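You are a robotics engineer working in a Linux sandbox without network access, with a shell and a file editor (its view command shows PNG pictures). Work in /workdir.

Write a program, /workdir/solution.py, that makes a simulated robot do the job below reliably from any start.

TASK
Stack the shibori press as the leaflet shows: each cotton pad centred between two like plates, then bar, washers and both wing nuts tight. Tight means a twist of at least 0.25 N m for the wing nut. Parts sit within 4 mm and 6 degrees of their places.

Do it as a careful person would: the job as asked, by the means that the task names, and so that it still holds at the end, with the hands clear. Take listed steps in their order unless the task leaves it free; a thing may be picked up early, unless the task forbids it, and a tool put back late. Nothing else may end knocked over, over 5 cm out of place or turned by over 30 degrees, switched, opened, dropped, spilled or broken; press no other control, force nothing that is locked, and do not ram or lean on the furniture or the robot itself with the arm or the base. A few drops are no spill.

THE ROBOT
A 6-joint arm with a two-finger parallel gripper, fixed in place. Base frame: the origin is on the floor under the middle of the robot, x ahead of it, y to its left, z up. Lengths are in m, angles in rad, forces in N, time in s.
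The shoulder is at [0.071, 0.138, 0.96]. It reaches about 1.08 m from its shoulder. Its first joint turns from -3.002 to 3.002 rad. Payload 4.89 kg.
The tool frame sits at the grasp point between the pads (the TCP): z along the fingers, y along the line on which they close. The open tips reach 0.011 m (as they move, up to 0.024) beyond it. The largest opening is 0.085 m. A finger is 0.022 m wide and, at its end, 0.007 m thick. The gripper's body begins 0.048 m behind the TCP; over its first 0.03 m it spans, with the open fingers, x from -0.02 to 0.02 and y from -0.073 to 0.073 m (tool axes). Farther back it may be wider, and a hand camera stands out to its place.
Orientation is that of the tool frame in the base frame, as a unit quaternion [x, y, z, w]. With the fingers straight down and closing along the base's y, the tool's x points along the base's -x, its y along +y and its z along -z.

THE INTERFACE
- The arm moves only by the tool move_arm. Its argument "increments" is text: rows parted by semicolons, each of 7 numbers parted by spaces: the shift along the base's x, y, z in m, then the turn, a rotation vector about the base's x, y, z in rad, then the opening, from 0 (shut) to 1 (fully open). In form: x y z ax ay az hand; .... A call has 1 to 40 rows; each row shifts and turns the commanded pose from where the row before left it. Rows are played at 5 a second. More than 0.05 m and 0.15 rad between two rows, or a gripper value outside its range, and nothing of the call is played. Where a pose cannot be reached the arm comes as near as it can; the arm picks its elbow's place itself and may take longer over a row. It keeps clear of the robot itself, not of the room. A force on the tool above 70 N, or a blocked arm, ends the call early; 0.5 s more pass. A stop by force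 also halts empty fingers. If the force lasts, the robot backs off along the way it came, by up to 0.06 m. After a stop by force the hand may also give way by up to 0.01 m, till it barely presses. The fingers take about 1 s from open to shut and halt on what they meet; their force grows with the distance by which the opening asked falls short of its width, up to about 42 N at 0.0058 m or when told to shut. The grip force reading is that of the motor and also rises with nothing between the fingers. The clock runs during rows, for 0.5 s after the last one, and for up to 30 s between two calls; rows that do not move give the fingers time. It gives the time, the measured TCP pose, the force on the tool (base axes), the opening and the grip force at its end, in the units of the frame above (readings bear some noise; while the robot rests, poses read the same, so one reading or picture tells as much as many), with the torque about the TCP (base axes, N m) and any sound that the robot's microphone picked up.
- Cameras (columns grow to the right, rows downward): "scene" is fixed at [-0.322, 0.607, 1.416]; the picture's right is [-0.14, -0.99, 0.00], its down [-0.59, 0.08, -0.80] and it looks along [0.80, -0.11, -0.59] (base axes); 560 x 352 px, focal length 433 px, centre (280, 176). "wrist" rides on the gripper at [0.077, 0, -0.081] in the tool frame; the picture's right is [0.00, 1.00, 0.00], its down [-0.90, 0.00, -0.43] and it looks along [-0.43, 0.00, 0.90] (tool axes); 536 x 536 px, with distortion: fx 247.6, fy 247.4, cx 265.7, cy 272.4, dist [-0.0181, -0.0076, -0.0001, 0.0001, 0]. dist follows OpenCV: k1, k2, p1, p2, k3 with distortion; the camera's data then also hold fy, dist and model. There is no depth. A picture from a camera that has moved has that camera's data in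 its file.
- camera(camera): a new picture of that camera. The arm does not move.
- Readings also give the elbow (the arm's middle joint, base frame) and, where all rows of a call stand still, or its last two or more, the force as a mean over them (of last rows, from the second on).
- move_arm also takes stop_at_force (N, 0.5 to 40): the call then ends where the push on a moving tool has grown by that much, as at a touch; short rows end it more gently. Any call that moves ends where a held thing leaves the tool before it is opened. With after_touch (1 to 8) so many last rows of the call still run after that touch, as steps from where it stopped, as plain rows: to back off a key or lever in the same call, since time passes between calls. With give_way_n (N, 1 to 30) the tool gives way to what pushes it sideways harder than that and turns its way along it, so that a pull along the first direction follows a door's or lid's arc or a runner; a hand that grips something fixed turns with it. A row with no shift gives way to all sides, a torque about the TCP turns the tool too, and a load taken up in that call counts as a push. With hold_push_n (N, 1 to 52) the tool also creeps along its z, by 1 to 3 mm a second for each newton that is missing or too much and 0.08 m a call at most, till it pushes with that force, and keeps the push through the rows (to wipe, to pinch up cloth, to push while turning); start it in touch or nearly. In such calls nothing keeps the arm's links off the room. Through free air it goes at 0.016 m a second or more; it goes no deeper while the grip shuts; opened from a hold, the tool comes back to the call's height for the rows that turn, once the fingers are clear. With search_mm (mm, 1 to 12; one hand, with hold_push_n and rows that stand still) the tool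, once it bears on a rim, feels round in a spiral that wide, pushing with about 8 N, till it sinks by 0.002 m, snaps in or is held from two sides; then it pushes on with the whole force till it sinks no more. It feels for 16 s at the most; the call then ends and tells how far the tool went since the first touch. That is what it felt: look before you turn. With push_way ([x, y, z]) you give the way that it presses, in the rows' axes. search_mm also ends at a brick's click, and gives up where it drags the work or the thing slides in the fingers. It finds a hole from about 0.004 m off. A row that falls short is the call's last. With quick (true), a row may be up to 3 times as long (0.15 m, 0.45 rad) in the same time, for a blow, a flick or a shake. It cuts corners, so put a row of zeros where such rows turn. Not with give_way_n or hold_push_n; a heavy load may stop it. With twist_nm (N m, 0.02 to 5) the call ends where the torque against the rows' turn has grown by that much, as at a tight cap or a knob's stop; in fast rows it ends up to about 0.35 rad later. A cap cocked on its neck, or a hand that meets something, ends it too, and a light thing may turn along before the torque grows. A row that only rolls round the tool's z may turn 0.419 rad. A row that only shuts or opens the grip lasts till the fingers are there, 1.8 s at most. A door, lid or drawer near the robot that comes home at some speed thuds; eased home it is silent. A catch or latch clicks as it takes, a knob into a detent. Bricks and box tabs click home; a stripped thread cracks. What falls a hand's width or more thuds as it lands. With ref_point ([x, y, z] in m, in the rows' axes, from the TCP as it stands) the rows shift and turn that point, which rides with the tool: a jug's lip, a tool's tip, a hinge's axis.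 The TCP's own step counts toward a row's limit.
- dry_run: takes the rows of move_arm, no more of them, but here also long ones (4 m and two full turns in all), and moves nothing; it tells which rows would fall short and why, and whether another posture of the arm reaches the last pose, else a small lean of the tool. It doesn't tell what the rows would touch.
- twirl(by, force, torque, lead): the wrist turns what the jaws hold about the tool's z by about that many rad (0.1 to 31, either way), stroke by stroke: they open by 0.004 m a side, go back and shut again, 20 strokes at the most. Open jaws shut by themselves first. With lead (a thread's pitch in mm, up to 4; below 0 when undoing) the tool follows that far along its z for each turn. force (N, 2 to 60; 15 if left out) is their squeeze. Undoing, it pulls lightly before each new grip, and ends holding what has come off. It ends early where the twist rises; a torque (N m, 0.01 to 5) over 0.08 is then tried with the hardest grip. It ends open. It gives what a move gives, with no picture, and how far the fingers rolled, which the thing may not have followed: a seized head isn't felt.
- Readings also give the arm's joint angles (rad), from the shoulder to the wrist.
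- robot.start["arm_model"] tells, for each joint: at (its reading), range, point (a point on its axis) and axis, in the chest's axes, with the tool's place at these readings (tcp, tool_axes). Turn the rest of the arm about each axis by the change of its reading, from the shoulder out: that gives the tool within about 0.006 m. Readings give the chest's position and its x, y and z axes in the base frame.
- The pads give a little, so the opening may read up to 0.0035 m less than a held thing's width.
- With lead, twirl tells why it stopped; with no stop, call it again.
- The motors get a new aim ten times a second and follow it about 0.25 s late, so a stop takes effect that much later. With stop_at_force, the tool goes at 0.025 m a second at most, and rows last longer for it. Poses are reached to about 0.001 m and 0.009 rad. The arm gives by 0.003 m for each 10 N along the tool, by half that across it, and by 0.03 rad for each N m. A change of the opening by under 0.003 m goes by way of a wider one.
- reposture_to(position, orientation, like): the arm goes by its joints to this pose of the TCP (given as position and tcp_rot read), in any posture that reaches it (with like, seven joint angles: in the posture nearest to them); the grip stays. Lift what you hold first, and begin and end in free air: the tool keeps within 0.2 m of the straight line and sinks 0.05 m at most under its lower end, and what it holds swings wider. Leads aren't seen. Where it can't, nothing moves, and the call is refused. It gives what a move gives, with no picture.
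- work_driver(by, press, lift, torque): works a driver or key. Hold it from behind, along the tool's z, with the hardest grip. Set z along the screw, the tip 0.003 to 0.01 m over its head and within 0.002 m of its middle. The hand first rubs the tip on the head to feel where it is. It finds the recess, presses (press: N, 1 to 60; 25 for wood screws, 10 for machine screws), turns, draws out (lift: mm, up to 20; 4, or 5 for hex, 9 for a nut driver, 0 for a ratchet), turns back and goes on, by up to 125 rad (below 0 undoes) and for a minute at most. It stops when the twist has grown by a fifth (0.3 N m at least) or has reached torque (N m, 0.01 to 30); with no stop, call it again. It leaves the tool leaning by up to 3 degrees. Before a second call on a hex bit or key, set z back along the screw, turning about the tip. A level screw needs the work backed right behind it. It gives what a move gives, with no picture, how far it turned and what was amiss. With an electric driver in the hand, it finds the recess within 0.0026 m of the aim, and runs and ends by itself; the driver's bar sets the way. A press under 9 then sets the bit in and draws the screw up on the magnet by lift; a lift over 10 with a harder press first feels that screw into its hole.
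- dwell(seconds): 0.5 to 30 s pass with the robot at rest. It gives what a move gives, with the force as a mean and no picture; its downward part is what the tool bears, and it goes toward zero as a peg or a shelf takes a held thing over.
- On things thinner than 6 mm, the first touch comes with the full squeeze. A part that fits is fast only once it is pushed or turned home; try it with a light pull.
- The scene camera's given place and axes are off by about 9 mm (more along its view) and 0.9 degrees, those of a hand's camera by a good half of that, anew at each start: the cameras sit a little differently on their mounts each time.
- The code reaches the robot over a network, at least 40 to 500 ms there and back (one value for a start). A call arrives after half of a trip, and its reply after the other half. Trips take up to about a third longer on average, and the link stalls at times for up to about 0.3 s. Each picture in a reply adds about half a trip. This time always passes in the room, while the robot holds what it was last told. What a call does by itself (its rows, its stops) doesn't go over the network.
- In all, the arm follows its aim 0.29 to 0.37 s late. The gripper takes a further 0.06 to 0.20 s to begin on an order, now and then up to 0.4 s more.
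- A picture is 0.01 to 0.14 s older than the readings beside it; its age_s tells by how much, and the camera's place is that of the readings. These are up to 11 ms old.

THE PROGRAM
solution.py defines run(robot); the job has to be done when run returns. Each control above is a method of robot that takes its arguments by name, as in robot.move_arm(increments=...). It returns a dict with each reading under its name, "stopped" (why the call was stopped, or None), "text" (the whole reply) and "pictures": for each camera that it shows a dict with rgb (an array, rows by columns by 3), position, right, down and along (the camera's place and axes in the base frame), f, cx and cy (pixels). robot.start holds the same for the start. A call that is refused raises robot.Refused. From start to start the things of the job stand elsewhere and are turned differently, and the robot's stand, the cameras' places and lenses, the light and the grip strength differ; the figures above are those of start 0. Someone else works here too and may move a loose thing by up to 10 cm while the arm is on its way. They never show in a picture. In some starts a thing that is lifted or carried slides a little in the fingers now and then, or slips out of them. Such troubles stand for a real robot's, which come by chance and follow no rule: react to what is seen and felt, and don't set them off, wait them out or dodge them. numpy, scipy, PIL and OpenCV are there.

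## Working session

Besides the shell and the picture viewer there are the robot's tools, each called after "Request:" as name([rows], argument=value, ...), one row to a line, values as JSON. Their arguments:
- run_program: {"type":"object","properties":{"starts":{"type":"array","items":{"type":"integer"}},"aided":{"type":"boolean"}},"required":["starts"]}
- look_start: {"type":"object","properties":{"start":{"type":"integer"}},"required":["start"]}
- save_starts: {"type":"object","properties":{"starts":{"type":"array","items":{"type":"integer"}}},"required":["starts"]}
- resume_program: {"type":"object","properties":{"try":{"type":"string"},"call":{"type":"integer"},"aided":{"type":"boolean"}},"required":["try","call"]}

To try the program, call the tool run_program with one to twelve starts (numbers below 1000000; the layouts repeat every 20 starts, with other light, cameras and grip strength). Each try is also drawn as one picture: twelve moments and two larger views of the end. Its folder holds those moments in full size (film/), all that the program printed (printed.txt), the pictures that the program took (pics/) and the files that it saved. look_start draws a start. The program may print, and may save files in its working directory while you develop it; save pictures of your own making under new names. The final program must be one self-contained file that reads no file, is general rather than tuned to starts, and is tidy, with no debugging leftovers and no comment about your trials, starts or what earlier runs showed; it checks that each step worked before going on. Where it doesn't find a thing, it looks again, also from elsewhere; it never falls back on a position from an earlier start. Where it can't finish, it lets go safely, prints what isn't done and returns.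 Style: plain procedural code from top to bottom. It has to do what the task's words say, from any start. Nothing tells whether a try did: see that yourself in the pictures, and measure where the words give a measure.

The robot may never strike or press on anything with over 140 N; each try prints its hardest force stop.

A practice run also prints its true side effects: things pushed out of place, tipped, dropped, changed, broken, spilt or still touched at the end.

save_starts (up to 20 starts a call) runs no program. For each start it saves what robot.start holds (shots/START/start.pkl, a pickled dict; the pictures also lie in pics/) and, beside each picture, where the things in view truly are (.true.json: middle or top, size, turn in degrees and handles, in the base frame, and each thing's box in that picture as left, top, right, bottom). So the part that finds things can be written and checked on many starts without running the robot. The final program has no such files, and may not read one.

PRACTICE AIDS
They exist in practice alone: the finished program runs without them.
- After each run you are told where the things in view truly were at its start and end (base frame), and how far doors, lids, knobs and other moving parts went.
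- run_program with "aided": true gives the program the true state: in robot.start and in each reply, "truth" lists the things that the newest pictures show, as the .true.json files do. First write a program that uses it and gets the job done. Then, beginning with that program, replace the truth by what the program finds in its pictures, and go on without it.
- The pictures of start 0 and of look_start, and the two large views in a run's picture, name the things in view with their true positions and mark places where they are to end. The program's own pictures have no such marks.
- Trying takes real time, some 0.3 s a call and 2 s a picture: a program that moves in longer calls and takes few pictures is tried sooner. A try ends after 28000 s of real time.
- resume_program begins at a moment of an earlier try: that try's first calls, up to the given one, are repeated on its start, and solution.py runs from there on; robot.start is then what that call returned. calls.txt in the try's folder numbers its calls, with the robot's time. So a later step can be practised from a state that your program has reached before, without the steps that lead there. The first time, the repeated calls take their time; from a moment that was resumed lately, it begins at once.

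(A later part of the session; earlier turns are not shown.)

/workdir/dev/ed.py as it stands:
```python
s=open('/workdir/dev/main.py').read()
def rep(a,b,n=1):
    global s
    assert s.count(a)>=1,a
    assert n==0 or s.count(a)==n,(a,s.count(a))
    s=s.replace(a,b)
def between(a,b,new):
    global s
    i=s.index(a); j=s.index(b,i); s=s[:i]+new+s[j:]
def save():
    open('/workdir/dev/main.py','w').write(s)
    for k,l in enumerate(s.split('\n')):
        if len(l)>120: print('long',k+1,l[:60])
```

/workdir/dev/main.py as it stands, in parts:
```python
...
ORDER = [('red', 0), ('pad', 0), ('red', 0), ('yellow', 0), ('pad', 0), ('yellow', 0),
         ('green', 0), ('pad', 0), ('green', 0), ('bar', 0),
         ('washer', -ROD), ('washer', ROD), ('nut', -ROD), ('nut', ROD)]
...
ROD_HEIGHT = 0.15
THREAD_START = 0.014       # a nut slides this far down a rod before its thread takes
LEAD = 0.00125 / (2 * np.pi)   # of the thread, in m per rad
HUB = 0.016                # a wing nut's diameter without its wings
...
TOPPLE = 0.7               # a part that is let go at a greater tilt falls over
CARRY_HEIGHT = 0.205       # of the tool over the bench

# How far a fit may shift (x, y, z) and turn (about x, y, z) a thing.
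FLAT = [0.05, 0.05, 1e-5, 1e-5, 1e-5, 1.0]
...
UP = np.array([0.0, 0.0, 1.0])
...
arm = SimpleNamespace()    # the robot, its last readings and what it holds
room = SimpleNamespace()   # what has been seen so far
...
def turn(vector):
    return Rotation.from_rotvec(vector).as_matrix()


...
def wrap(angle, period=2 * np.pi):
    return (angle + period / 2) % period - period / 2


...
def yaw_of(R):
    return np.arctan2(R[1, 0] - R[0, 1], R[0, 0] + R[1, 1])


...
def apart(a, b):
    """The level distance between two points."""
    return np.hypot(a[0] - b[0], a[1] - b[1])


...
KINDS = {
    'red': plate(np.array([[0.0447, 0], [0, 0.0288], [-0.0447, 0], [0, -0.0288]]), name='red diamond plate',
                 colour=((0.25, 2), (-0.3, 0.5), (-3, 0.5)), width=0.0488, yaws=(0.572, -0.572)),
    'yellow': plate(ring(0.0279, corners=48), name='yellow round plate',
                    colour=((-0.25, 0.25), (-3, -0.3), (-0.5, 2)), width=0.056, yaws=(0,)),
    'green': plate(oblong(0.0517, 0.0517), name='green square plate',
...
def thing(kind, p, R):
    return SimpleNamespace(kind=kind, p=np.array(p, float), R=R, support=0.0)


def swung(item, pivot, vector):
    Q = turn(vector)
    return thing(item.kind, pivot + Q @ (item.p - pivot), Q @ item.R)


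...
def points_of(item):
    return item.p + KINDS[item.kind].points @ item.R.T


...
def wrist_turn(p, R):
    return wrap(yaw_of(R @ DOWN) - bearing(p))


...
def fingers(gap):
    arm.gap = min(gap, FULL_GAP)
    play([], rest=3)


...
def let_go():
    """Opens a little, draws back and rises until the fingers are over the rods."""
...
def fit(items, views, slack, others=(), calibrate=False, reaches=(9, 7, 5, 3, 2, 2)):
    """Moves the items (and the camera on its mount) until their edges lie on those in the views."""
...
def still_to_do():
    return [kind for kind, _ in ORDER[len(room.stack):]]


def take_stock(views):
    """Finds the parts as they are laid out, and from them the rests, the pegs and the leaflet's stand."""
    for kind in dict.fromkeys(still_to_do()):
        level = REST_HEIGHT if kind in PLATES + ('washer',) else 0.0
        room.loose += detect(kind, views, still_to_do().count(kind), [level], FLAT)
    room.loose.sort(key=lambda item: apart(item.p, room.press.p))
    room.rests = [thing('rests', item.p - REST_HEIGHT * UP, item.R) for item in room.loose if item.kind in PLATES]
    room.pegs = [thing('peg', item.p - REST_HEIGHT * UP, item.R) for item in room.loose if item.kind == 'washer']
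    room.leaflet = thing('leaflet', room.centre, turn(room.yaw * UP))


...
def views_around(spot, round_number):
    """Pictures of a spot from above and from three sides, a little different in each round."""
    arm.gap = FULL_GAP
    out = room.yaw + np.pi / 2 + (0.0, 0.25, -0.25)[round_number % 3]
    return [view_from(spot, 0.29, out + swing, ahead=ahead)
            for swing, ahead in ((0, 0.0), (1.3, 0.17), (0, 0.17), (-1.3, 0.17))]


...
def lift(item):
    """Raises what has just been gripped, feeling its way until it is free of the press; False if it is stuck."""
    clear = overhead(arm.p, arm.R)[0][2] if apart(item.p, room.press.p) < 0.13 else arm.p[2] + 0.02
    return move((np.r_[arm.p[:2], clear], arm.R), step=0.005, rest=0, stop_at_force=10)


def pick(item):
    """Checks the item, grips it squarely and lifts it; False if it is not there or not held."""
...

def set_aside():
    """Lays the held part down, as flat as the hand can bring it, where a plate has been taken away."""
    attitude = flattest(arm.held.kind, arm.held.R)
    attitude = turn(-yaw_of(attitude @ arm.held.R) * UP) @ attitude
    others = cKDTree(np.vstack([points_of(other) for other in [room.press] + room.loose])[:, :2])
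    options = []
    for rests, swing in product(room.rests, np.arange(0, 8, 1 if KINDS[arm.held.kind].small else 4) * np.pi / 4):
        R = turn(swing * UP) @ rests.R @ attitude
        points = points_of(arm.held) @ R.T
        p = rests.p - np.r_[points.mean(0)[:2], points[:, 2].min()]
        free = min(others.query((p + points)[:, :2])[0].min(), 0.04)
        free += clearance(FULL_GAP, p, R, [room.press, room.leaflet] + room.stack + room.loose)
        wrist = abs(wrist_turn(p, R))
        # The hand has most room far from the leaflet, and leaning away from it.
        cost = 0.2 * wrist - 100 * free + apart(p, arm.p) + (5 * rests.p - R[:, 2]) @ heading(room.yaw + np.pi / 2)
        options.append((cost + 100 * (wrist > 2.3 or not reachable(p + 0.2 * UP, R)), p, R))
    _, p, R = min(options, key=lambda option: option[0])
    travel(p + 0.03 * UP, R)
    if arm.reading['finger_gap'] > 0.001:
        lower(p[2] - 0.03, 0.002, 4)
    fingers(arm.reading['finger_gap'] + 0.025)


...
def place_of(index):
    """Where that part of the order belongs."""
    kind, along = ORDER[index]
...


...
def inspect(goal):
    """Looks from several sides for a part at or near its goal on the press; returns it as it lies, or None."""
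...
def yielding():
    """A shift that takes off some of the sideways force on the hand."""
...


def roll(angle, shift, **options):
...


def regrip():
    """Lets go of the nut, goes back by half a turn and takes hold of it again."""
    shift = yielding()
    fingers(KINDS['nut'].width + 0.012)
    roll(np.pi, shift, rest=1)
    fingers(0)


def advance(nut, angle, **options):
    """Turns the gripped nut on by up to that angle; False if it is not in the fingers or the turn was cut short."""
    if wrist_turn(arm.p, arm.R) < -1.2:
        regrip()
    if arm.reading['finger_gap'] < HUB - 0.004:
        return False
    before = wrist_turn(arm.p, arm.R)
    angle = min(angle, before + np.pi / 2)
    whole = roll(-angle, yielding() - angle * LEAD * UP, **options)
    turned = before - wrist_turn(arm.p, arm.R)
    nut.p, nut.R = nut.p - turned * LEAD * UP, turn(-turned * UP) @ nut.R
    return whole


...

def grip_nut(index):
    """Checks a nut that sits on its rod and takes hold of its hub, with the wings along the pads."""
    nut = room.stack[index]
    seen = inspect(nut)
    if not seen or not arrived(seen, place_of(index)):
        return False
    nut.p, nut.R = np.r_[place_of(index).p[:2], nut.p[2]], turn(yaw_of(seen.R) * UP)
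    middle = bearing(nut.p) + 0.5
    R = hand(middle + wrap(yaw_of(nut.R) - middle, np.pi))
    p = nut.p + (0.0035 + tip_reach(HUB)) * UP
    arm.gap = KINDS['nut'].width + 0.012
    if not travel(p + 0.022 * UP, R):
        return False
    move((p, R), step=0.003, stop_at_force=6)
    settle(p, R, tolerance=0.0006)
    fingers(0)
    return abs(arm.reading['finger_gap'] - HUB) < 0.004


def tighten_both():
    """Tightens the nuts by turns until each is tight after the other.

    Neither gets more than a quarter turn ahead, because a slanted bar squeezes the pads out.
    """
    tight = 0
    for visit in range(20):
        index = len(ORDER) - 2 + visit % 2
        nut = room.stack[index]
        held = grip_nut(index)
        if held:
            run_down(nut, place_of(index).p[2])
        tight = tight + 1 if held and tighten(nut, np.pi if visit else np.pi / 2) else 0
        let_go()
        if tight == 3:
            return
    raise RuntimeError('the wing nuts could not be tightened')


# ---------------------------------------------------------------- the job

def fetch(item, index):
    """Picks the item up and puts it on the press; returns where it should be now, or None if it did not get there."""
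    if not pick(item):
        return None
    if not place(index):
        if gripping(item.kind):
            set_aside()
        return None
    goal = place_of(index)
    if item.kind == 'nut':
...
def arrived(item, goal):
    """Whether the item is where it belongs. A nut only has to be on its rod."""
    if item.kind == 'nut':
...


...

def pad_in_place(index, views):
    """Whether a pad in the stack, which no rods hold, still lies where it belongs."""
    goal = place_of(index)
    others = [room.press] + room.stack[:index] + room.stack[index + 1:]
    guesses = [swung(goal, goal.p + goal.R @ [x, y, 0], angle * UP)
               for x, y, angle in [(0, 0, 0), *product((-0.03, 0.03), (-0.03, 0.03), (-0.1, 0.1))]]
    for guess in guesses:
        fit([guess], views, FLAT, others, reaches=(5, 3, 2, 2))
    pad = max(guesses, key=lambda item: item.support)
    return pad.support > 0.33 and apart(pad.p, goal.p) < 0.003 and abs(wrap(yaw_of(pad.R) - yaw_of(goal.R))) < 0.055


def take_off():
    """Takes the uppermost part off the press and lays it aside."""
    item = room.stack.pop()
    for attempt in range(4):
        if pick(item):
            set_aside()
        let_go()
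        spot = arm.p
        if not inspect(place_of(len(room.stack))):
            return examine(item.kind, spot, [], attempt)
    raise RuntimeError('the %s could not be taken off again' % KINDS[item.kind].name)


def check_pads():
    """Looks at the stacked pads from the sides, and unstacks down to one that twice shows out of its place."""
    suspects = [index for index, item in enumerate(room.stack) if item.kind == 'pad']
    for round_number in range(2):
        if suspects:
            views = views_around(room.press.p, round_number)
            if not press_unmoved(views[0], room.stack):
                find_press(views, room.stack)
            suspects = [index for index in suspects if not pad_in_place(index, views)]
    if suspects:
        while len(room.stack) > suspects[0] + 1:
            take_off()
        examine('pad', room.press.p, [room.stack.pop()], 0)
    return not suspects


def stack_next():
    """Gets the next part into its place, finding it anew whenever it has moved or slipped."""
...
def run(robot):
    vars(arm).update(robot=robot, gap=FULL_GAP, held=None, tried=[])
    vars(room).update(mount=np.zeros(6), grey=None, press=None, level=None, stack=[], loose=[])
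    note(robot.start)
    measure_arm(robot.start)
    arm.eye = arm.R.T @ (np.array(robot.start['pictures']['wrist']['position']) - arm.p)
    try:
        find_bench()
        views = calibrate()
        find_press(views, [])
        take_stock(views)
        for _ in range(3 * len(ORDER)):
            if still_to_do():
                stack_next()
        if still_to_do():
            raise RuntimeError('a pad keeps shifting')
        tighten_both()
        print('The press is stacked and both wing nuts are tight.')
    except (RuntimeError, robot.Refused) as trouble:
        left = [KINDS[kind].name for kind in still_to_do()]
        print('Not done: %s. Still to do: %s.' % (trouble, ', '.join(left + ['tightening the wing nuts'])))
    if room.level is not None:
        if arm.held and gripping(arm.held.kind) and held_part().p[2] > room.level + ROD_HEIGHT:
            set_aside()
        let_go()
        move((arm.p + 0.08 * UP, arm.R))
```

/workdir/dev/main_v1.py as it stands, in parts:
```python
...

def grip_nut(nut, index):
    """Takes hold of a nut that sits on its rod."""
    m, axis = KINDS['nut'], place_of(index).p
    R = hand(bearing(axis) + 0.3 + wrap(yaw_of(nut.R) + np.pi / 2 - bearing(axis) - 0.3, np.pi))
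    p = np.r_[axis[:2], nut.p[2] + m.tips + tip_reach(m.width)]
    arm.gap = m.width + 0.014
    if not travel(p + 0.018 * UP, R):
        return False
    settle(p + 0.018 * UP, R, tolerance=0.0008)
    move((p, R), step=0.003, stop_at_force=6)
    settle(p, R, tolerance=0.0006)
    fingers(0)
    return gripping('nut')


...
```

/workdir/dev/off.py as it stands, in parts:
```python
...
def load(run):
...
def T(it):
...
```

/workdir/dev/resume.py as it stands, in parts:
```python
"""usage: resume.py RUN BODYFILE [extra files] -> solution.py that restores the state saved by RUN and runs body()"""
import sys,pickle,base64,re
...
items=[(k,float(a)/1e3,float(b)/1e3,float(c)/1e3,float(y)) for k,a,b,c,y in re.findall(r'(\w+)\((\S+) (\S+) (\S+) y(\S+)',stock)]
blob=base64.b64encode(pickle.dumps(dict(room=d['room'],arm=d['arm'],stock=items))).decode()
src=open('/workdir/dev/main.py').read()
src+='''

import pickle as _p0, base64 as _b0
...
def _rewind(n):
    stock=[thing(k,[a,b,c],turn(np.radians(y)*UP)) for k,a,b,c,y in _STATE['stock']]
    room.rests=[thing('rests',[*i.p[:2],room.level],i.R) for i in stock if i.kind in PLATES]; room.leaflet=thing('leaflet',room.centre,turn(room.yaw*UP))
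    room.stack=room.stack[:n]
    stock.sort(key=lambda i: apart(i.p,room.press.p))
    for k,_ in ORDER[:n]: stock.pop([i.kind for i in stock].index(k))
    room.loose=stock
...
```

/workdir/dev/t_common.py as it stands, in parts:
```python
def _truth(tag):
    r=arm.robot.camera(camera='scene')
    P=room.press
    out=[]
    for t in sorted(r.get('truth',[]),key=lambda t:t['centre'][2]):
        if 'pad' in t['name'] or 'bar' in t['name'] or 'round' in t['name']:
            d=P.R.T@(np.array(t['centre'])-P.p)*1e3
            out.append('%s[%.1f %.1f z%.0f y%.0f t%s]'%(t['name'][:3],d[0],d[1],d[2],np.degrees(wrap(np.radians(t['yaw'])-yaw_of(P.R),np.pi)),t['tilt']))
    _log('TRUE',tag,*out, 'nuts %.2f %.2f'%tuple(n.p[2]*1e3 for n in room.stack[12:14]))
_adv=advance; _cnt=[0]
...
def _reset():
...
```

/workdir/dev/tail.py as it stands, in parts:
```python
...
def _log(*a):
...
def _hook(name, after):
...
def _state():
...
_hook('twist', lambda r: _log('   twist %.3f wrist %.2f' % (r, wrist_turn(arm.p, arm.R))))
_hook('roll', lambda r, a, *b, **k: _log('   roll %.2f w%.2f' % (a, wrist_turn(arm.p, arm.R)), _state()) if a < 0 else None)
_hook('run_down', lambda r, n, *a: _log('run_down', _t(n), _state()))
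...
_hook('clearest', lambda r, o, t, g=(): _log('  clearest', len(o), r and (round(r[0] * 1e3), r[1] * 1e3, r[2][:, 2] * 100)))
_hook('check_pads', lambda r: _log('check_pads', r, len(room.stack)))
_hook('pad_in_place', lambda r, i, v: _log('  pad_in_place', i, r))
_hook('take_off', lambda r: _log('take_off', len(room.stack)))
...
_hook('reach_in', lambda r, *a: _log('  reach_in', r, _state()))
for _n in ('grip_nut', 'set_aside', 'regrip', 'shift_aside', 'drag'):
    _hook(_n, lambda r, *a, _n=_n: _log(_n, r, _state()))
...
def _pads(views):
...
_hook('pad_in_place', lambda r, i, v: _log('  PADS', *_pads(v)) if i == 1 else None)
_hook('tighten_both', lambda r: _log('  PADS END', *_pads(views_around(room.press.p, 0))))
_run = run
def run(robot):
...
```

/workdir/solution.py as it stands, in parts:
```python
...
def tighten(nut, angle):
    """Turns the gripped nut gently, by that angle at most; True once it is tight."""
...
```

```bash
cd /workdir/dev; cp main.py main_v8.py; cat > e2.py <<'E'
from ed import *
rep('''CARRY_HEIGHT = 0.205       # of the tool over the bench
''','''CARRY_HEIGHT = 0.205       # of the tool over the bench
TOLERANCE = 0.0039         # how far a pad may end from its place
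''')
rep('''def pad_in_place(index, views):
    """Whether a pad in the stack, which no rods hold, still lies where it belongs."""
    goal = place_of(index)
    others = [room.press] + room.stack[:index] + room.stack[index + 1:]
    guesses = [swung(goal, goal.p + goal.R @ [x, y, 0], angle * UP)
               for x, y, angle in [(0, 0, 0), *product((-0.03, 0.03), (-0.03, 0.03), (-0.1, 0.1))]]
    for guess in guesses:
        fit([guess], views, FLAT, others, reaches=(5, 3, 2, 2))
    pad = max(guesses, key=lambda item: item.support)
    return pad.support > 0.33 and apart(pad.p, goal.p) < 0.003 and abs(wrap(yaw_of(pad.R) - yaw_of(goal.R))) < 0.055
''','''def pad_in_place(index, views, tolerance):
    """Whether a pad in the stack, which no rods hold, lies in its place and fits no other pose clearly better."""
    goal = place_of(index)
    others = [room.press] + room.stack[:index] + room.stack[index + 1:]
    guesses = [thing('pad', goal.p + goal.R @ [x, y, 0], goal.R)
               for x, y in product((0, -0.006, 0.006, -0.012, 0.012), (0, -0.007, 0.007))]
    guesses += [swung(goal, goal.p + goal.R @ [x, y, 0], angle * UP)
                for x, y, angle in product((-0.03, 0.03), (-0.03, 0.03), (-0.1, 0.1))]
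    for guess in guesses:
        fit([guess], views, FLAT, others, reaches=(5, 3, 2, 2))
    pad = max(guesses, key=lambda item: item.support + 0.04 * (item is guesses[0]))
    swing = abs(wrap(yaw_of(pad.R) - yaw_of(goal.R)))
    return pad.support > 0.33 and max(apart(pad.p, goal.p), 0.05 * swing) < tolerance
''')
rep('''    item = room.stack.pop()
    for attempt in range(4):
        if pick(item):
            set_aside()
        let_go()
        spot = arm.p
        if not inspect(place_of(len(room.stack))):
''','''    item = room.stack.pop()
    for attempt in range(4):
        if unscrew(item, place_of(len(room.stack))) if item.kind == 'nut' else pick(item):
            set_aside([home for home in room.homes if home.kind == item.kind])
        let_go()
        spot = arm.p
        if not inspect(item):
''')
rep('''def check_pads():''','''def check_pads(tolerance=0.003):''')
rep('''if not pad_in_place(index, views)]''','''if not pad_in_place(index, views, tolerance)]''')
rep('''    room.rests = [thing('rests',''','''    room.homes = [item for item in room.loose if item.kind in ('pad', 'bar', 'nut')]
    room.rests = [thing('rests',''')
rep('''def set_aside():
    """Lays the held part down, as flat as the hand can bring it, where a plate has been taken away."""''',
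'''def set_aside(sites=()):
    """Lays the held part down, as flat as the hand can bring it, on the freest of the sites or of the plates' rests."""''')
rep('''    for rests, swing in product(room.rests, np.arange(0, 8, 1 if KINDS[arm.held.kind].small else 4) * np.pi / 4):
        R = turn(swing * UP) @ rests.R @ attitude
        points = points_of(arm.held) @ R.T
        p = rests.p - np.r_''','''    swings = np.arange(0, 8, 1 if KINDS[arm.held.kind].small else 4) * np.pi / 4
    for site, swing in product(sites or room.rests, swings):
        R = turn(swing * UP) @ site.R @ attitude
        points = points_of(arm.held) @ R.T
        p = site.p - np.r_''')
rep('(5 * rests.p - R[:, 2])','(5 * site.p - R[:, 2])')
rep('''def regrip():
    """Lets go of the nut, goes back by half a turn and takes hold of it again."""
    shift = yielding()
    fingers(KINDS['nut'].width + 0.012)
    roll(np.pi, shift, rest=1)''','''def regrip(way):
    """Lets go of the nut, goes back by half a turn and takes hold of it again."""
    shift = yielding()
    fingers(KINDS['nut'].width + 0.012)
    roll(way * np.pi, shift, rest=1)''')
rep('''    """Turns the gripped nut on by up to that angle; False if it is not in the fingers or the turn was cut short."""
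    if wrist_turn(arm.p, arm.R) < -1.2:
        regrip()
''','''    """Turns the gripped nut down (up, if negative) by that angle at most; False if it is not held or was stopped."""
    way = np.sign(angle)
    if way * wrist_turn(arm.p, arm.R) < -1.2:
        regrip(way)
''')
rep('''    angle = min(angle, before + np.pi / 2)
''','''    angle = way * min(way * angle, way * before + np.pi / 2)
''')
rep('''def grip_nut(index):
    """Checks a nut that sits on its rod and takes hold of its hub, with the wings along the pads."""
    nut = room.stack[index]
    seen = inspect(nut)
    if not seen or not arrived(seen, place_of(index)):
''','''def grip_nut(nut, index):
    """Checks a nut that sits on its rod and takes hold of its hub, with the wings along the pads."""
    seen = inspect(nut)
    if not seen or not arrived(seen, place_of(index)):
''')
rep('held = grip_nut(index)','held = grip_nut(nut, index)')
rep("unscrew(item, place_of(len(room.stack)))","unscrew(item, len(room.stack))")
rep('''    raise RuntimeError('the wing nuts could not be tightened')
''','''    raise RuntimeError('the wing nuts could not be tightened')


def unscrew(nut, index):
    """Turns a nut back until its thread lets go and lifts it off the rod; False if it does not come."""
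    if not grip_nut(nut, index):
        return False
    free = max(nut.p[2], room.level + ROD_HEIGHT - THREAD_START) + np.pi * LEAD
    for _ in range(30):
        if nut.p[2] > free or not advance(nut, -np.pi):
            break
    arm.held = thing('nut', arm.R.T @ (nut.p - arm.p), arm.R.T @ nut.R)
    return lift(nut) and arm.reading['finger_gap'] > HUB - 0.004
''')
rep('''        for _ in range(3 * len(ORDER)):
            if still_to_do():
                stack_next()
        if still_to_do():
            raise RuntimeError('a pad keeps shifting')
        tighten_both()
''','''        for _ in range(3 * len(ORDER)):
            stack_next()
            if not still_to_do():
                tighten_both()
                if check_pads(TOLERANCE):
                    break
        else:
            raise RuntimeError('a pad keeps shifting')
''')
save()
t=open('tail.py').read()
t=t.replace("_hook('check_pads', lambda r: ","_hook('check_pads', lambda r, *a: ")
t=t.replace("_hook('pad_in_place', lambda r, i, v: ","_hook('pad_in_place', lambda r, i, v, t: ")
t=t.replace("_hook('tighten_both', lambda r: _log('  PADS END', *_pads(views_around(room.press.p, 0))))\n","")
t=t.replace("'shift_aside', 'drag')","'shift_aside', 'drag', 'unscrew')")
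t=t.replace("_state()) if a < 0 else None)","_state()) if abs(a) != np.pi else None)")
open('tail.py','w').write(t)
r=open('resume.py').read()
r=r.replace("    room.stack=room.stack[:n]","    room.homes=[i for i in stock if i.kind in ('pad','bar','nut')]\n    room.stack=room.stack[:n]")
open('resume.py','w').write(r)
E
python3 e2.py; cat > p79.py <<'E'
from off import *
import glob,os,sys,time
runs=sorted(os.path.basename(os.path.dirname(f)) for f in glob.glob('/workdir/runs/*/log.txt') if 'PADS END' in open(f).read())
for run in runs[int(sys.argv[1])::2]:
    views,lines=load(run)
    if len(room.stack)<14: continue
    t=time.time()
    full=run[:3] in ('024','037','038','039')
    if not full:
        for n in room.stack[12:]: n.p[2]=room.level+ROD_HEIGHT-THREAD_START
    end=[bool(pad_in_place(i,views[-4:],TOLERANCE)) for i in (1,4,7)]
    k=[j for j,l in enumerate(lines) if 'pad_in_place 1' in l]; mid=None
    if k:
        j=k[-1]
        while ' pic ' not in lines[j]: j-=1
        n=int(lines[j].split()[-1]); room.stack=room.stack[:10]
        mid=[bool(pad_in_place(i,views[n-3:n+1],0.003)) for i in (1,4,7)]
    print(run,mid,end,'%.0fs'%(time.time()-t),flush=True)
E
export OMP_NUM_THREADS=1 OPENBLAS_NUM_THREADS=1; (timeout 400 python3 p79.py 0 > o0.txt & timeout 400 python3 p79.py 1 > o1.txt; wait); sort o0.txt o1.txt
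```

```text
024_start41 [True, True, True] [True, True, True] 9s
024_start42 [True, True, False] [True, True, True] 9s
024_start43 [False, True, True] [True, True, True] 8s
024_start44 [True, True, True] [True, True, True] 8s
024_start45 [True, True, True] [True, True, True] 9s
024_start46 [True, True, True] [True, True, True] 9s
024_start48 [True, True, True] [True, True, True] 8s
024_start49 [True, True, True] [True, True, True] 8s
024_start55 [True, True, True] [True, True, True] 8s
025_start56 [True, True, True] [True, True, True] 9s
025_start57 [True, True, True] [True, True, True] 9s
025_start59 [True, True, True] [False, True, True] 9s
025_start60 [True, True, True] [True, True, True] 9s
025_start67 [True, True, True] [True, True, True] 9s
025_start68 [True, True, True] [True, True, True] 8s
025_start70 [True, True, True] [True, True, True] 10s
029_start51 [True, True, True] [True, True, True] 11s
029_start53 [True, True, True] [True, True, True] 9s
029_start58 [True, True, True] [True, True, True] 9s
029_start61 [True, True, True] [True, True, True] 9s
029_start62 [True, True, True] [True, True, True] 10s
029_start64 [True, True, True] [True, True, True] 9s
029_start66 [True, True, True] [True, True, True] 10s
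029_start69 [True, True, True] [True, True, True] 10s
037_start71 [True, True, True] [True, True, True] 10s
037_start72 [False, True, True] [True, True, True] 10s
037_start73 [True, True, True] [True, True, True] 10s
037_start74 [True, True, True] [True, True, True] 10s
037_start75 [True, True, True] [True, True, True] 10s
037_start76 [True, True, True] [True, True, True] 10s
037_start77 [True, True, True] [True, False, True] 11s
037_start78 [True, True, True] [False, True, True] 11s
037_start79 [False, True, True] [True, True, True] 11s
037_start80 [True, True, True] [True, True, True] 9s
037_start81 [True, True, True] [True, True, True] 10s
037_start82 [True, True, True] [True, True, True] 9s
038_start77 None [True, False, True] 5s
039_start77 None [True, True, True] 6s
```

```bash
cd /workdir/dev; cat > p80.py <<'E'
from off import *
import glob,os,sys,time,pickle
runs=sorted(os.path.basename(os.path.dirname(f)) for f in glob.glob('/workdir/runs/*/log.txt') if 'PADS END' in open(f).read())
res={}
def fits(index,views):
    goal = place_of(index)
    others = [room.press] + room.stack[:index] + room.stack[index + 1:]
    st=[(x,y,0) for x, y in product((0, -0.006, 0.006, -0.012, 0.012), (0, -0.007, 0.007))]+list(product((-0.03, 0.03), (-0.03, 0.03), (-0.1, 0.1)))
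    out=[]
    for x,y,a in st:
        g=swung(goal, goal.p + goal.R @ [x, y, 0], a * UP) if a else thing('pad',goal.p+goal.R@[x,y,0],goal.R)
        fit([g], views, FLAT, others, reaches=(5, 3, 2, 2))
        d=goal.R.T@(g.p-goal.p)*1e3
        out.append((x*1e3,y*1e3,a,d[0],d[1],np.degrees(wrap(yaw_of(g.R)-yaw_of(goal.R))),g.support))
    return np.array(out)
for run in runs[int(sys.argv[1])::2]:
    views,lines=load(run)
    if len(room.stack)<14: continue
    if run[:3] not in ('024','037','038','039'):
        for n in room.stack[12:]: n.p[2]=room.level+ROD_HEIGHT-THREAD_START
    for i in (1,4,7): res[run,'end',i]=fits(i,views[-4:])
    k=[j for j,l in enumerate(lines) if 'pad_in_place 1' in l]
    if k:
        j=k[-1]
        while ' pic ' not in lines[j]: j-=1
        n=int(lines[j].split()[-1]); room.stack=room.stack[:10]
        for i in (1,4,7): res[run,'mid',i]=fits(i,views[n-3:n+1])
pickle.dump(res,open('fits%s.pkl'%sys.argv[1],'wb'))
E
export OMP_NUM_THREADS=1 OPENBLAS_NUM_THREADS=1; (timeout 400 python3 p80.py 0 & timeout 400 python3 p80.py 1; wait); python3 - <<'E'
import pickle,numpy as np
np.set_printoptions(suppress=True,precision=2,linewidth=200)
res={**pickle.load(open('/workdir/dev/fits0.pkl','rb')),**pickle.load(open('/workdir/dev/fits1.pkl','rb'))}
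rows=[]
for k,a in res.items():
    off=np.hypot(a[:,3],a[:,4])>3
    if not off.any(): continue
    b=a[off][a[off,6].argmax()]
    near=a[~off][:,6].max() if (~off).any() else 0
    rows.append((b[6]-a[0,6],b[6]-near,k,a[0,3:],b))
for r in sorted(rows,key=lambda r:-r[0])[:22]: print('%.2f %.2f'%r[:2],*r[2:])
for tag in ('mid','end'):
  for i in (1,4,7):
    A=np.array([a[0,3:] for k,a in res.items() if k[1]==tag and k[2]==i]); print(tag,i,A.mean(0),A.std(0),A[:,3].min())
E
```

```text
0.15 0.08 ('037_start72', 'mid', 1) [0.49 0.45 0.64 0.48] [ 0.    7.    0.    0.14  8.69 -0.42  0.63]
0.12 0.11 ('037_start77', 'end', 4) [ 0.7   0.42 -2.25  0.43] [12.    0.    0.    9.14  0.23 -2.47  0.55]
0.12 0.12 ('024_start43', 'mid', 1) [-0.52  0.81  0.42  0.41] [-6.    7.    0.   -5.05  8.44  0.41  0.53]
0.12 0.12 ('038_start77', 'end', 4) [1.01 0.75 0.95 0.43] [6.   0.   0.   9.42 0.93 0.58 0.55]
0.08 0.08 ('025_start59', 'end', 1) [-0.77 -1.08 -0.11  0.55] [ 6.    7.    0.    4.73  9.33 -0.29  0.62]
0.07 0.07 ('037_start78', 'end', 1) [-0.15  0.16 -0.79  0.57] [ 0.    7.    0.   -0.47  5.07 -0.4   0.64]
0.07 0.07 ('037_start79', 'mid', 1) [-0.48  0.97 -0.19  0.6 ] [ 0.    7.    0.   -1.28  9.06 -0.11  0.66]
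0.03 0.03 ('029_start61', 'mid', 1) [ 0.16  0.09 -1.15  0.35] [ 6.    7.    0.    4.39  4.59 -0.42  0.38]
0.03 0.03 ('037_start81', 'mid', 1) [-1.18  0.52 -1.99  0.47] [ 0.    7.    0.   -0.96  5.41 -2.18  0.49]
0.02 0.02 ('025_start68', 'mid', 1) [-0.58  0.75 -0.11  0.63] [0.   7.   0.   0.02 8.73 0.17 0.65]
0.02 -0.00 ('024_start48', 'end', 1) [-1.69  0.23  1.01  0.54] [-30.   -30.     0.1   -3.05   3.76   5.04   0.56]
0.02 0.02 ('024_start43', 'end', 1) [0.43 1.5  0.1  0.47] [12.    0.    0.    9.52  1.57  0.23  0.48]
0.02 0.01 ('037_start81', 'end', 1) [-0.98  1.15 -1.76  0.42] [ 0.    7.    0.   -0.88  5.88 -1.82  0.44]
0.01 0.01 ('025_start57', 'mid', 1) [ 0.03 -1.53 -0.38  0.56] [ 0.    7.    0.   -0.33  4.49 -0.03  0.58]
0.01 0.01 ('029_start61', 'end', 1) [-0.21  0.12 -1.02  0.37] [ 6.    0.    0.    3.87  0.09 -0.86  0.38]
0.01 0.01 ('024_start41', 'end', 1) [ 0.05  1.11 -1.51  0.45] [ 0.    7.    0.    0.25  5.58 -1.14  0.47]
0.01 -0.08 ('025_start59', 'mid', 4) [ 0.08  1.24 -0.36  0.49] [ 30.   -30.    -0.1    1.69   3.58  -3.88   0.5 ]
0.00 -0.00 ('024_start46', 'end', 4) [ 1.68  2.43 -0.23  0.63] [ 0.    7.    0.    1.81  2.44 -0.24  0.63]
0.00 0.00 ('037_start79', 'mid', 4) [-0.25 -0.28 -1.11  0.55] [-30.   -30.     0.1   -2.13   2.9    3.91   0.55]
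0.00 0.00 ('037_start72', 'end', 1) [0.52 0.09 0.27 0.51] [ 0.    7.    0.   -0.03  9.26 -0.17  0.51]
0.00 0.37 ('037_start73', 'end', 4) [1.73 2.63 0.11 0.74] [-30.   -30.     0.1    1.71   2.64   0.1    0.74]
-0.00 -0.00 ('029_start66', 'end', 4) [ 0.67  0.72 -0.23  0.53] [-30.   -30.     0.1   -0.87   3.31   3.61   0.53]
mid 1 [-0.17  0.65 -0.08  0.59] [0.65 0.91 0.67 0.09] 0.34667709911362415
mid 4 [-0.21  0.53 -0.19  0.63] [0.44 0.77 0.51 0.07] 0.49172772200167053
mid 7 [-0.36  0.17 -0.12  0.61] [0.68 0.58 0.68 0.06] 0.48260336022507394
end 1 [-0.16  0.55 -0.15  0.58] [0.77 0.88 0.74 0.09] 0.36511035411272014
end 4 [ 0.37  0.65 -0.33  0.62] [0.7  1.04 0.77 0.09] 0.42634019639452836
end 7 [-0.42  0.04 -0.28  0.61] [1.02 0.76 0.71 0.06] 0.46572426733786393
```

```bash
cd /workdir/dev; cat > e3.py <<'E'
from ed import *
between('''    guesses = [thing('pad', goal.p + goal.R @ [x, y, 0], goal.R)''','''    for guess in guesses:
        fit([guess], views, FLAT, others, reaches=(5, 3, 2, 2))
    pad = max''','''    offsets = [*product((0, -0.006, 0.006, -0.012, 0.012), [0], [0]), *product(*[(-0.03, 0.03)] * 2, (-0.1, 0.1))]
    guesses = [swung(thing('pad', goal.p + goal.R @ [x, y, 0], goal.R), goal.p, angle * UP) for x, y, angle in offsets]
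''')
rep('item.support + 0.04 * (item is guesses[0])','item.support + 0.05 * (item is guesses[0])')
save()
E
python3 e3.py; grep -n -A14 "^def pad_in_place" main.py; grep -n -A4 "^def swung" main.py
```

```text
1555:def pad_in_place(index, views, tolerance):
1556-    """Whether a pad in the stack, which no rods hold, lies in its place and fits no other pose clearly better."""
1557-    goal = place_of(index)
1558-    others = [room.press] + room.stack[:index] + room.stack[index + 1:]
1559-    offsets = [*product((0, -0.006, 0.006, -0.012, 0.012), [0], [0]), *product(*[(-0.03, 0.03)] * 2, (-0.1, 0.1))]
1560-    guesses = [swung(thing('pad', goal.p + goal.R @ [x, y, 0], goal.R), goal.p, angle * UP) for x, y, angle in offsets]
1561-    for guess in guesses:
1562-        fit([guess], views, FLAT, others, reaches=(5, 3, 2, 2))
1563-    pad = max(guesses, key=lambda item: item.support + 0.05 * (item is guesses[0]))
1564-    swing = abs(wrap(yaw_of(pad.R) - yaw_of(goal.R)))
1565-    return pad.support > 0.33 and max(apart(pad.p, goal.p), 0.05 * swing) < tolerance
1566-
1567-
1568-def take_off():
1569-    """Takes the uppermost part off the press and lays it aside."""
199:def swung(item, pivot, vector):
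200-    Q = turn(vector)
201-    return thing(item.kind, pivot + Q @ (item.p - pivot), Q @ item.R)
202-
203-
```

```bash
cd /workdir/dev; cat > e4.py <<'E'
from ed import *
between('''    offsets = [*product((0, -0.006''','''    for guess in guesses:
        fit([guess], views, FLAT, others, reaches=(5, 3, 2, 2))
    pad = max''','''    guesses = [thing('pad', goal.p + x * goal.R[:, 0], goal.R) for x in (0, -0.006, 0.006, -0.012, 0.012)]
    guesses += [swung(goal, goal.p + goal.R @ [x, y, 0], angle * UP)
                for x, y, angle in product((-0.03, 0.03), (-0.03, 0.03), (-0.1, 0.1))]
''')
save()
E
python3 e4.py; python3 - <<'E'
import pickle,numpy as np
res={**pickle.load(open('/workdir/dev/fits0.pkl','rb')),**pickle.load(open('/workdir/dev/fits1.pkl','rb'))}
for k,a in res.items():
    a=a[(a[:,1]==0)|(a[:,2]!=0)]; s=a[:,6].copy(); s[0]+=0.05; b=a[s.argmax()]
    if not(b[6]>0.33 and max(np.hypot(b[3],b[4]),50*abs(np.radians(b[5])))<(3 if k[1]=='mid' else 3.9)): print('alarm',k,b.round(2))
print(len(res),'checks')
E
cat t_common.py > b7.py; cat >> b7.py <<'E'
advance=_adv
_to=take_off
def take_off():
    _to(); _truth('taken off'); _log('LOOSE',*map(_t,room.loose))
def body():
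    global run_down
    _rewind(14); _reset(); _truth('start')
    nut=room.stack[12]
    grip_nut(nut,12); run_down(nut,nut.p[2]-0.0009)
    for _ in range(22): advance(nut,0.08)
    let_go()
    for _ in range(3): arm.robot.dwell(seconds=20); _truth('creep')
    nut=room.stack[13]
    grip_nut(nut,13); tighten(nut,2*np.pi); let_go(); _truth('tight')
    if not check_pads(TOLERANCE):
        run_down=lambda *a: None
        for _ in range(12):
            if still_to_do(): stack_next()
    _truth('end')
E
sed -i 's/n.p\[2\]\*1e3 for n in room.stack\[12:14\]))/([n.p[2]*1e3 for n in room.stack[12:14]]+[0,0])[:2]))/' b7.py
python3 resume.py 037_start77 b7.py; python3 -c "import ast;ast.parse(open('/workdir/solution.py').read())"; grep -n "nuts %" b7.py
```

```text
alarm ('037_start77', 'end', 4) [12.    0.    0.    9.14  0.23 -2.47  0.55]
alarm ('038_start77', 'end', 4) [6.   0.   0.   9.42 0.93 0.58 0.55]
alarm ('024_start42', 'mid', 7) [ 0.    0.    0.   -1.77  2.3   3.44  0.58]
222 checks
9:    _log('TRUE',tag,*out, 'nuts %.2f %.2f'%tuple(([n.p[2]*1e3 for n in room.stack[12:14]]+[0,0])[:2]))
```

Request:
resume_program(try="037_start77", call=533, aided=true)

```text
start 77: the program ran to its end; ended at 2005 s after 401 calls; force stops 0; side effects: none; picture: runs/040_start77/film.png
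truly, at the start (base frame, m): press base middle [0.506, 0.491, 0.824], turned 63.0 degrees; red diamond plate middle [0.288, 0.62, 0.762], turned -45.0 degrees; pleated cotton pad middle [0.625, 0.126, 0.756], turned -135.0 degrees; red diamond plate middle [0.525, 0.235, 0.762], turned -45.0 degrees; yellow round plate middle [0.362, 0.695, 0.762], turned -45.0 degrees; pleated cotton pad middle [0.709, 0.21, 0.756], turned -135.0 degrees; yellow round plate middle [0.674, 0.384, 0.762], turned -45.0 degrees; green square plate middle [0.214, 0.546, 0.762], turned -45.0 degrees; pleated cotton pad middle [0.792, 0.293, 0.756], turned -135.0 degrees; green square plate middle [0.599, 0.309, 0.762], turned -45.0 degrees; clamp bar middle [0.377, 0.398, 0.756], turned -45.0 degrees; steel washer middle [0.108, 0.645, 0.759], turned 135.0 degrees; steel washer middle [0.157, 0.695, 0.759], turned 135.0 degrees; wing nut middle [0.21, 0.748, 0.759], turned 135.0 degrees; wing nut middle [0.26, 0.797, 0.759], turned 135.0 degrees; press board middle [0.449, 0.47, 0.751], turned -45.0 degrees
truly, at the end (base frame, m): press base middle [0.505, 0.491, 0.824], turned 63.0 degrees; red diamond plate middle [0.506, 0.492, 0.775], turned -117.0 degrees; pleated cotton pad middle [0.505, 0.493, 0.845], turned -118.0 degrees; red diamond plate middle [0.506, 0.49, 0.797], turned 63.0 degrees; yellow round plate middle [0.504, 0.491, 0.826], turned -117.0 degrees; pleated cotton pad middle [0.506, 0.492, 0.786], turned -117.0 degrees; yellow round plate middle [0.506, 0.492, 0.805], turned 64.0 degrees; green square plate middle [0.506, 0.492, 0.856], turned -117.0 degrees; pleated cotton pad middle [0.504, 0.486, 0.815], turned -120.0 degrees; green square plate middle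 [0.506, 0.492, 0.834], turned 62.0 degrees; clamp bar middle [0.506, 0.492, 0.867], turned 63.0 degrees; steel washer middle [0.474, 0.429, 0.876], turned 74.0 degrees; steel washer middle [0.538, 0.554, 0.876], turned 132.0 degrees; wing nut middle [0.26, 0.798, 0.759], turned 44.0 degrees; wing nut middle [0.211, 0.748, 0.759], turned 46.0 degrees; press board middle [0.449, 0.47, 0.751], turned -45.0 degrees
the washer could not be taken off again
[]
end 2005.0 ['1901.9 PICK FAILED washe', '1927.4 PICK FAILED washe', '1973.5 PICK FAILED washe', '1998.3 PICK FAILED washe']
```

```bash
cd /workdir; grep -v -E "roll|regrip|settle|conf |pic |lower|twist|lumps" runs/040_start77/log.txt | sed -e 's/yel\[[^]]*\] //g' | cut -c1-210
```

```text
1147.0 TRUE start ple[0.2 0.8 z38 y-0 t0] ple[0.2 0.8 z68 y-0 t0] ple[-0.7 0.4 z98 y-0 t0] cla[-0.3 1.7 z120 y-0 t0] nuts 877.44 877.44
1149.4 inspect 14 nut(537.0 553.7 877.4 y179.9 t0.0 s0.79) (array([ 0.2,  0. , -0. ]), True)
1163.1 grip_nut True p[536.8 553.4 905.6] F[-0.4  0.1  0. ] M[0.03, 0.01, -0.01] gap15.9 
1183.5 run_down nut(537.1 553.9 876.5 y-79.0 t0.0 s0.78) p[537.5 554.2 902.7] F[0.3 0.4 0.3] M[-0.06, 0.05, 0.11] gap15.9 
1211.5 TRUE creep ple[-0.7 0.4 z38 y-0 t0] ple[3.7 0.4 z68 y-1 t0] ple[-0.3 -0.5 z98 y-0 t0] cla[-1.2 1.3 z120 y-0 t0] nuts 876.19 877.44
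1211.5 TRUE creep ple[-0.7 0.4 z38 y-0 t0] ple[3.7 0.4 z68 y-1 t0] ple[-0.3 -0.5 z98 y-0 t0] cla[-1.2 1.3 z120 y-0 t0] nuts 876.19 877.44
1211.5 TRUE creep ple[-0.7 0.4 z38 y-0 t0] ple[3.7 0.4 z68 y-1 t0] ple[-0.3 -0.5 z98 y-0 t0] cla[-1.2 1.3 z120 y-0 t0] nuts 876.19 877.44
1277.4 inspect 14 nut(473.8 429.0 877.4 y-14.7 t0.0 s0.83) (array([ 0.1,  0.3, -0. ]), True)
1288.4 grip_nut True p[473.3 429.  904.2] F[-0.7 -0.4  1.7] M[0.11, -0.01, 0.04] gap15.9 
1336.9 tighten True nut(473.6 429.1 876.8 y167.9 t0.0 s0.80) p[474.3 428.8 903.2] F[-0.4  0.9  0.1] M[-0.2, -0.03, 0.64] gap15.4 
1341.4 TRUE tight ple[-0.7 0.4 z38 y-1 t0] ple[5.5 1.3 z68 y-2 t0] ple[0.6 -0.1 z98 y-1 t0] cla[-1.2 1.3 z119 y-1 t0] nuts 876.19 876.83
1355.6   pad_in_place 1 True
1355.6   PADS [ 0.6 -0.2] -0.8 s0.59 [-1.1  1.3] -3.6 s0.47 [ 0.3 -0.2] -0.8 s0.58
1355.6   pad_in_place 4 False
1355.6   pad_in_place 7 True
1372.3   pad_in_place 4 False
1376.8 inspect 13 nut(473.4 429.2 876.8 y13.7 t0.0 s0.72) (array([-0. , -0.2, -0. ]), True)
1388.6 grip_nut True p[473.9 429.  903.7] F[ 0.2 -3.5  0.5] M[-0.13, -0.07, 0.06] gap15.8 
1512.9 unscrew False p[473.9 428.8 919.2] F[-0.5  0.3 -0.4] M[0.08, 0.0, -0.03] gap7.4 stopped in row 3: the force on the tool changed by as much a
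1523.0 inspect 13 nut(473.7 429.2 884.1 y-63.8 t0.0 s0.75) (array([-0.1,  0.1, -0. ]), True)
1525.0 inspect 13 nut(473.8 429.4 884.1 y-64.0 t0.0 s0.76) (array([-0.3,  0.1, -0. ]), True)
1537.9 grip_nut True p[473.5 429.6 911.9] F[0.8 0.3 0.2] M[0.02, -0.01, -0.03] gap16.2 
1560.8 unscrew True p[474.2 428.5 953.7] F[-0.1 -0.2 -0.3] M[-0.03, 0.01, 0.03] gap16.0 
1577.6 set_aside None p[210.9 747.5 776.5] F[ 0.2  0.7 -0.2] M[0.01, -0.01, 0.03] gap40.6 
1593.5 inspect 13 None None
1607.7   EXAMINE nut [211.5 746.8 954.3] 16 nut(211.3 748.2 748.4 y45.4 t0.0 s0.68) []
1607.7     at [ -95.4 -378.5    0. ]
1607.7 TRUE taken off ple[-0.7 0.4 z38 y-0 t0] ple[6.4 1.8 z68 y-3 t0] ple[0.6 -0.1 z98 y-0 t0] cla[-0.3 1.7 z120 y-0 t1] nuts 876.19 0.00
1607.7 LOOSE nut(211.3 748.2 748.4 y45.4 t0.0 s0.68)
1607.7 take_off 13
1621.1 inspect 12 nut(537.4 553.9 876.2 y43.9 t0.0 s0.73) (array([-0.1,  0.3, -0. ]), True)
1632.3 grip_nut True p[537.4 553.4 903.3] F[ 1.4 -2.1  1.7] M[-0.01, -0.04, -0.02] gap16.0 
1768.0 unscrew False p[538.2 552.5 919.2] F[-0.2 -0.8 -1.6] M[-0.06, 0.05, 0.01] gap7.7 stopped in row 3: the force on the tool changed by as much a
1777.6 inspect 12 nut(537.2 553.6 884.0 y128.8 t0.0 s0.79) (array([0.2, 0.2, 0. ]), True)
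1779.6 inspect 12 nut(537.3 553.4 884.0 y128.9 t0.0 s0.81) (array([0.3, 0.4, 0. ]), True)
1795.4 grip_nut True p[537.  553.7 911.3] F[ 0.2 -0.6  0.4] M[0.05, 0.0, 0.01] gap15.8 
1818.1 unscrew True p[537.4 553.1 954.4] F[0.2 0.3 0.1] M[-0.01, 0.02, -0.06] gap15.9 
1833.6 set_aside None p[260.6 795.  785.1] F[-1.  -0.9 -0.5] M[0.0, -0.01, -0.01] gap40.7 
1849.2 inspect 12 None None
1863.3   EXAMINE nut [260.6 794.4 954.2] 26 nut(259.6 797.7 748.4 y-135.8 t0.0 s0.69) []
1863.3     at [-161.4 -357.9    0. ]
1863.3 TRUE taken off ple[0.2 0.8 z38 y-0 t0] ple[6.9 0.9 z67 y-3 t0] ple[0.6 -0.1 z97 y-0 t0] cla[-0.3 1.7 z119 y-0 t0] nuts 0.00 0.00
1863.3 LOOSE nut(259.6 797.7 748.4 y-135.8 t0.0 s0.69) nut(211.3 748.2 748.4 y45.4 t0.0 s0.68)
1863.3 take_off 12
1901.9 PICK FAILED washer(473.7 430.2 874.4 y-45.0 t0.0 s0.62) p[472.9 428.3 898.7] F[ 3.  -2.7  2.8] M[-0.05, -0.08, 0.03] gap7.7  none
1910.2 inspect 11 washer(473.2 429.7 874.4 y-41.4 t0.0 s0.66) (array([ 0.7, -0.3, -0. ]), True)
1927.4 PICK FAILED washer(473.7 430.2 874.4 y-45.0 t0.0 s0.62) p[473.4 429.9 893.6] F[0.5 0.1 0.3] M[-0.02, 0.01, -0.03] gap36.3  none
1934.3 inspect 11 washer(473.0 429.3 874.4 y-51.4 t0.0 s0.68) (array([ 1.1, -0.2, -0. ]), True)
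1973.5 PICK FAILED washer(473.7 430.2 874.4 y-45.0 t0.0 s0.62) p[473.4 429.9 898.5] F[1.9 0.  6.3] M[-0.01, 0.0, 0.03] gap7.6  none
1980.7 inspect 11 washer(474.0 429.1 874.4 y-47.8 t0.0 s0.69) (array([ 0.9,  0.8, -0. ]), True)
1998.3 PICK FAILED washer(473.7 430.2 874.4 y-45.0 t0.0 s0.62) p[473.1 428.  893. ] F[ 0.3  0.  -0.4] M[-0.01, -0.01, -0.02] gap36.3  none
2005.0 inspect 11 washer(473.8 429.0 874.4 y-42.2 t0.0 s0.69) (array([ 1.1,  0.6, -0. ]), True)
2005.0 ERROR the washer could not be taken off again
```

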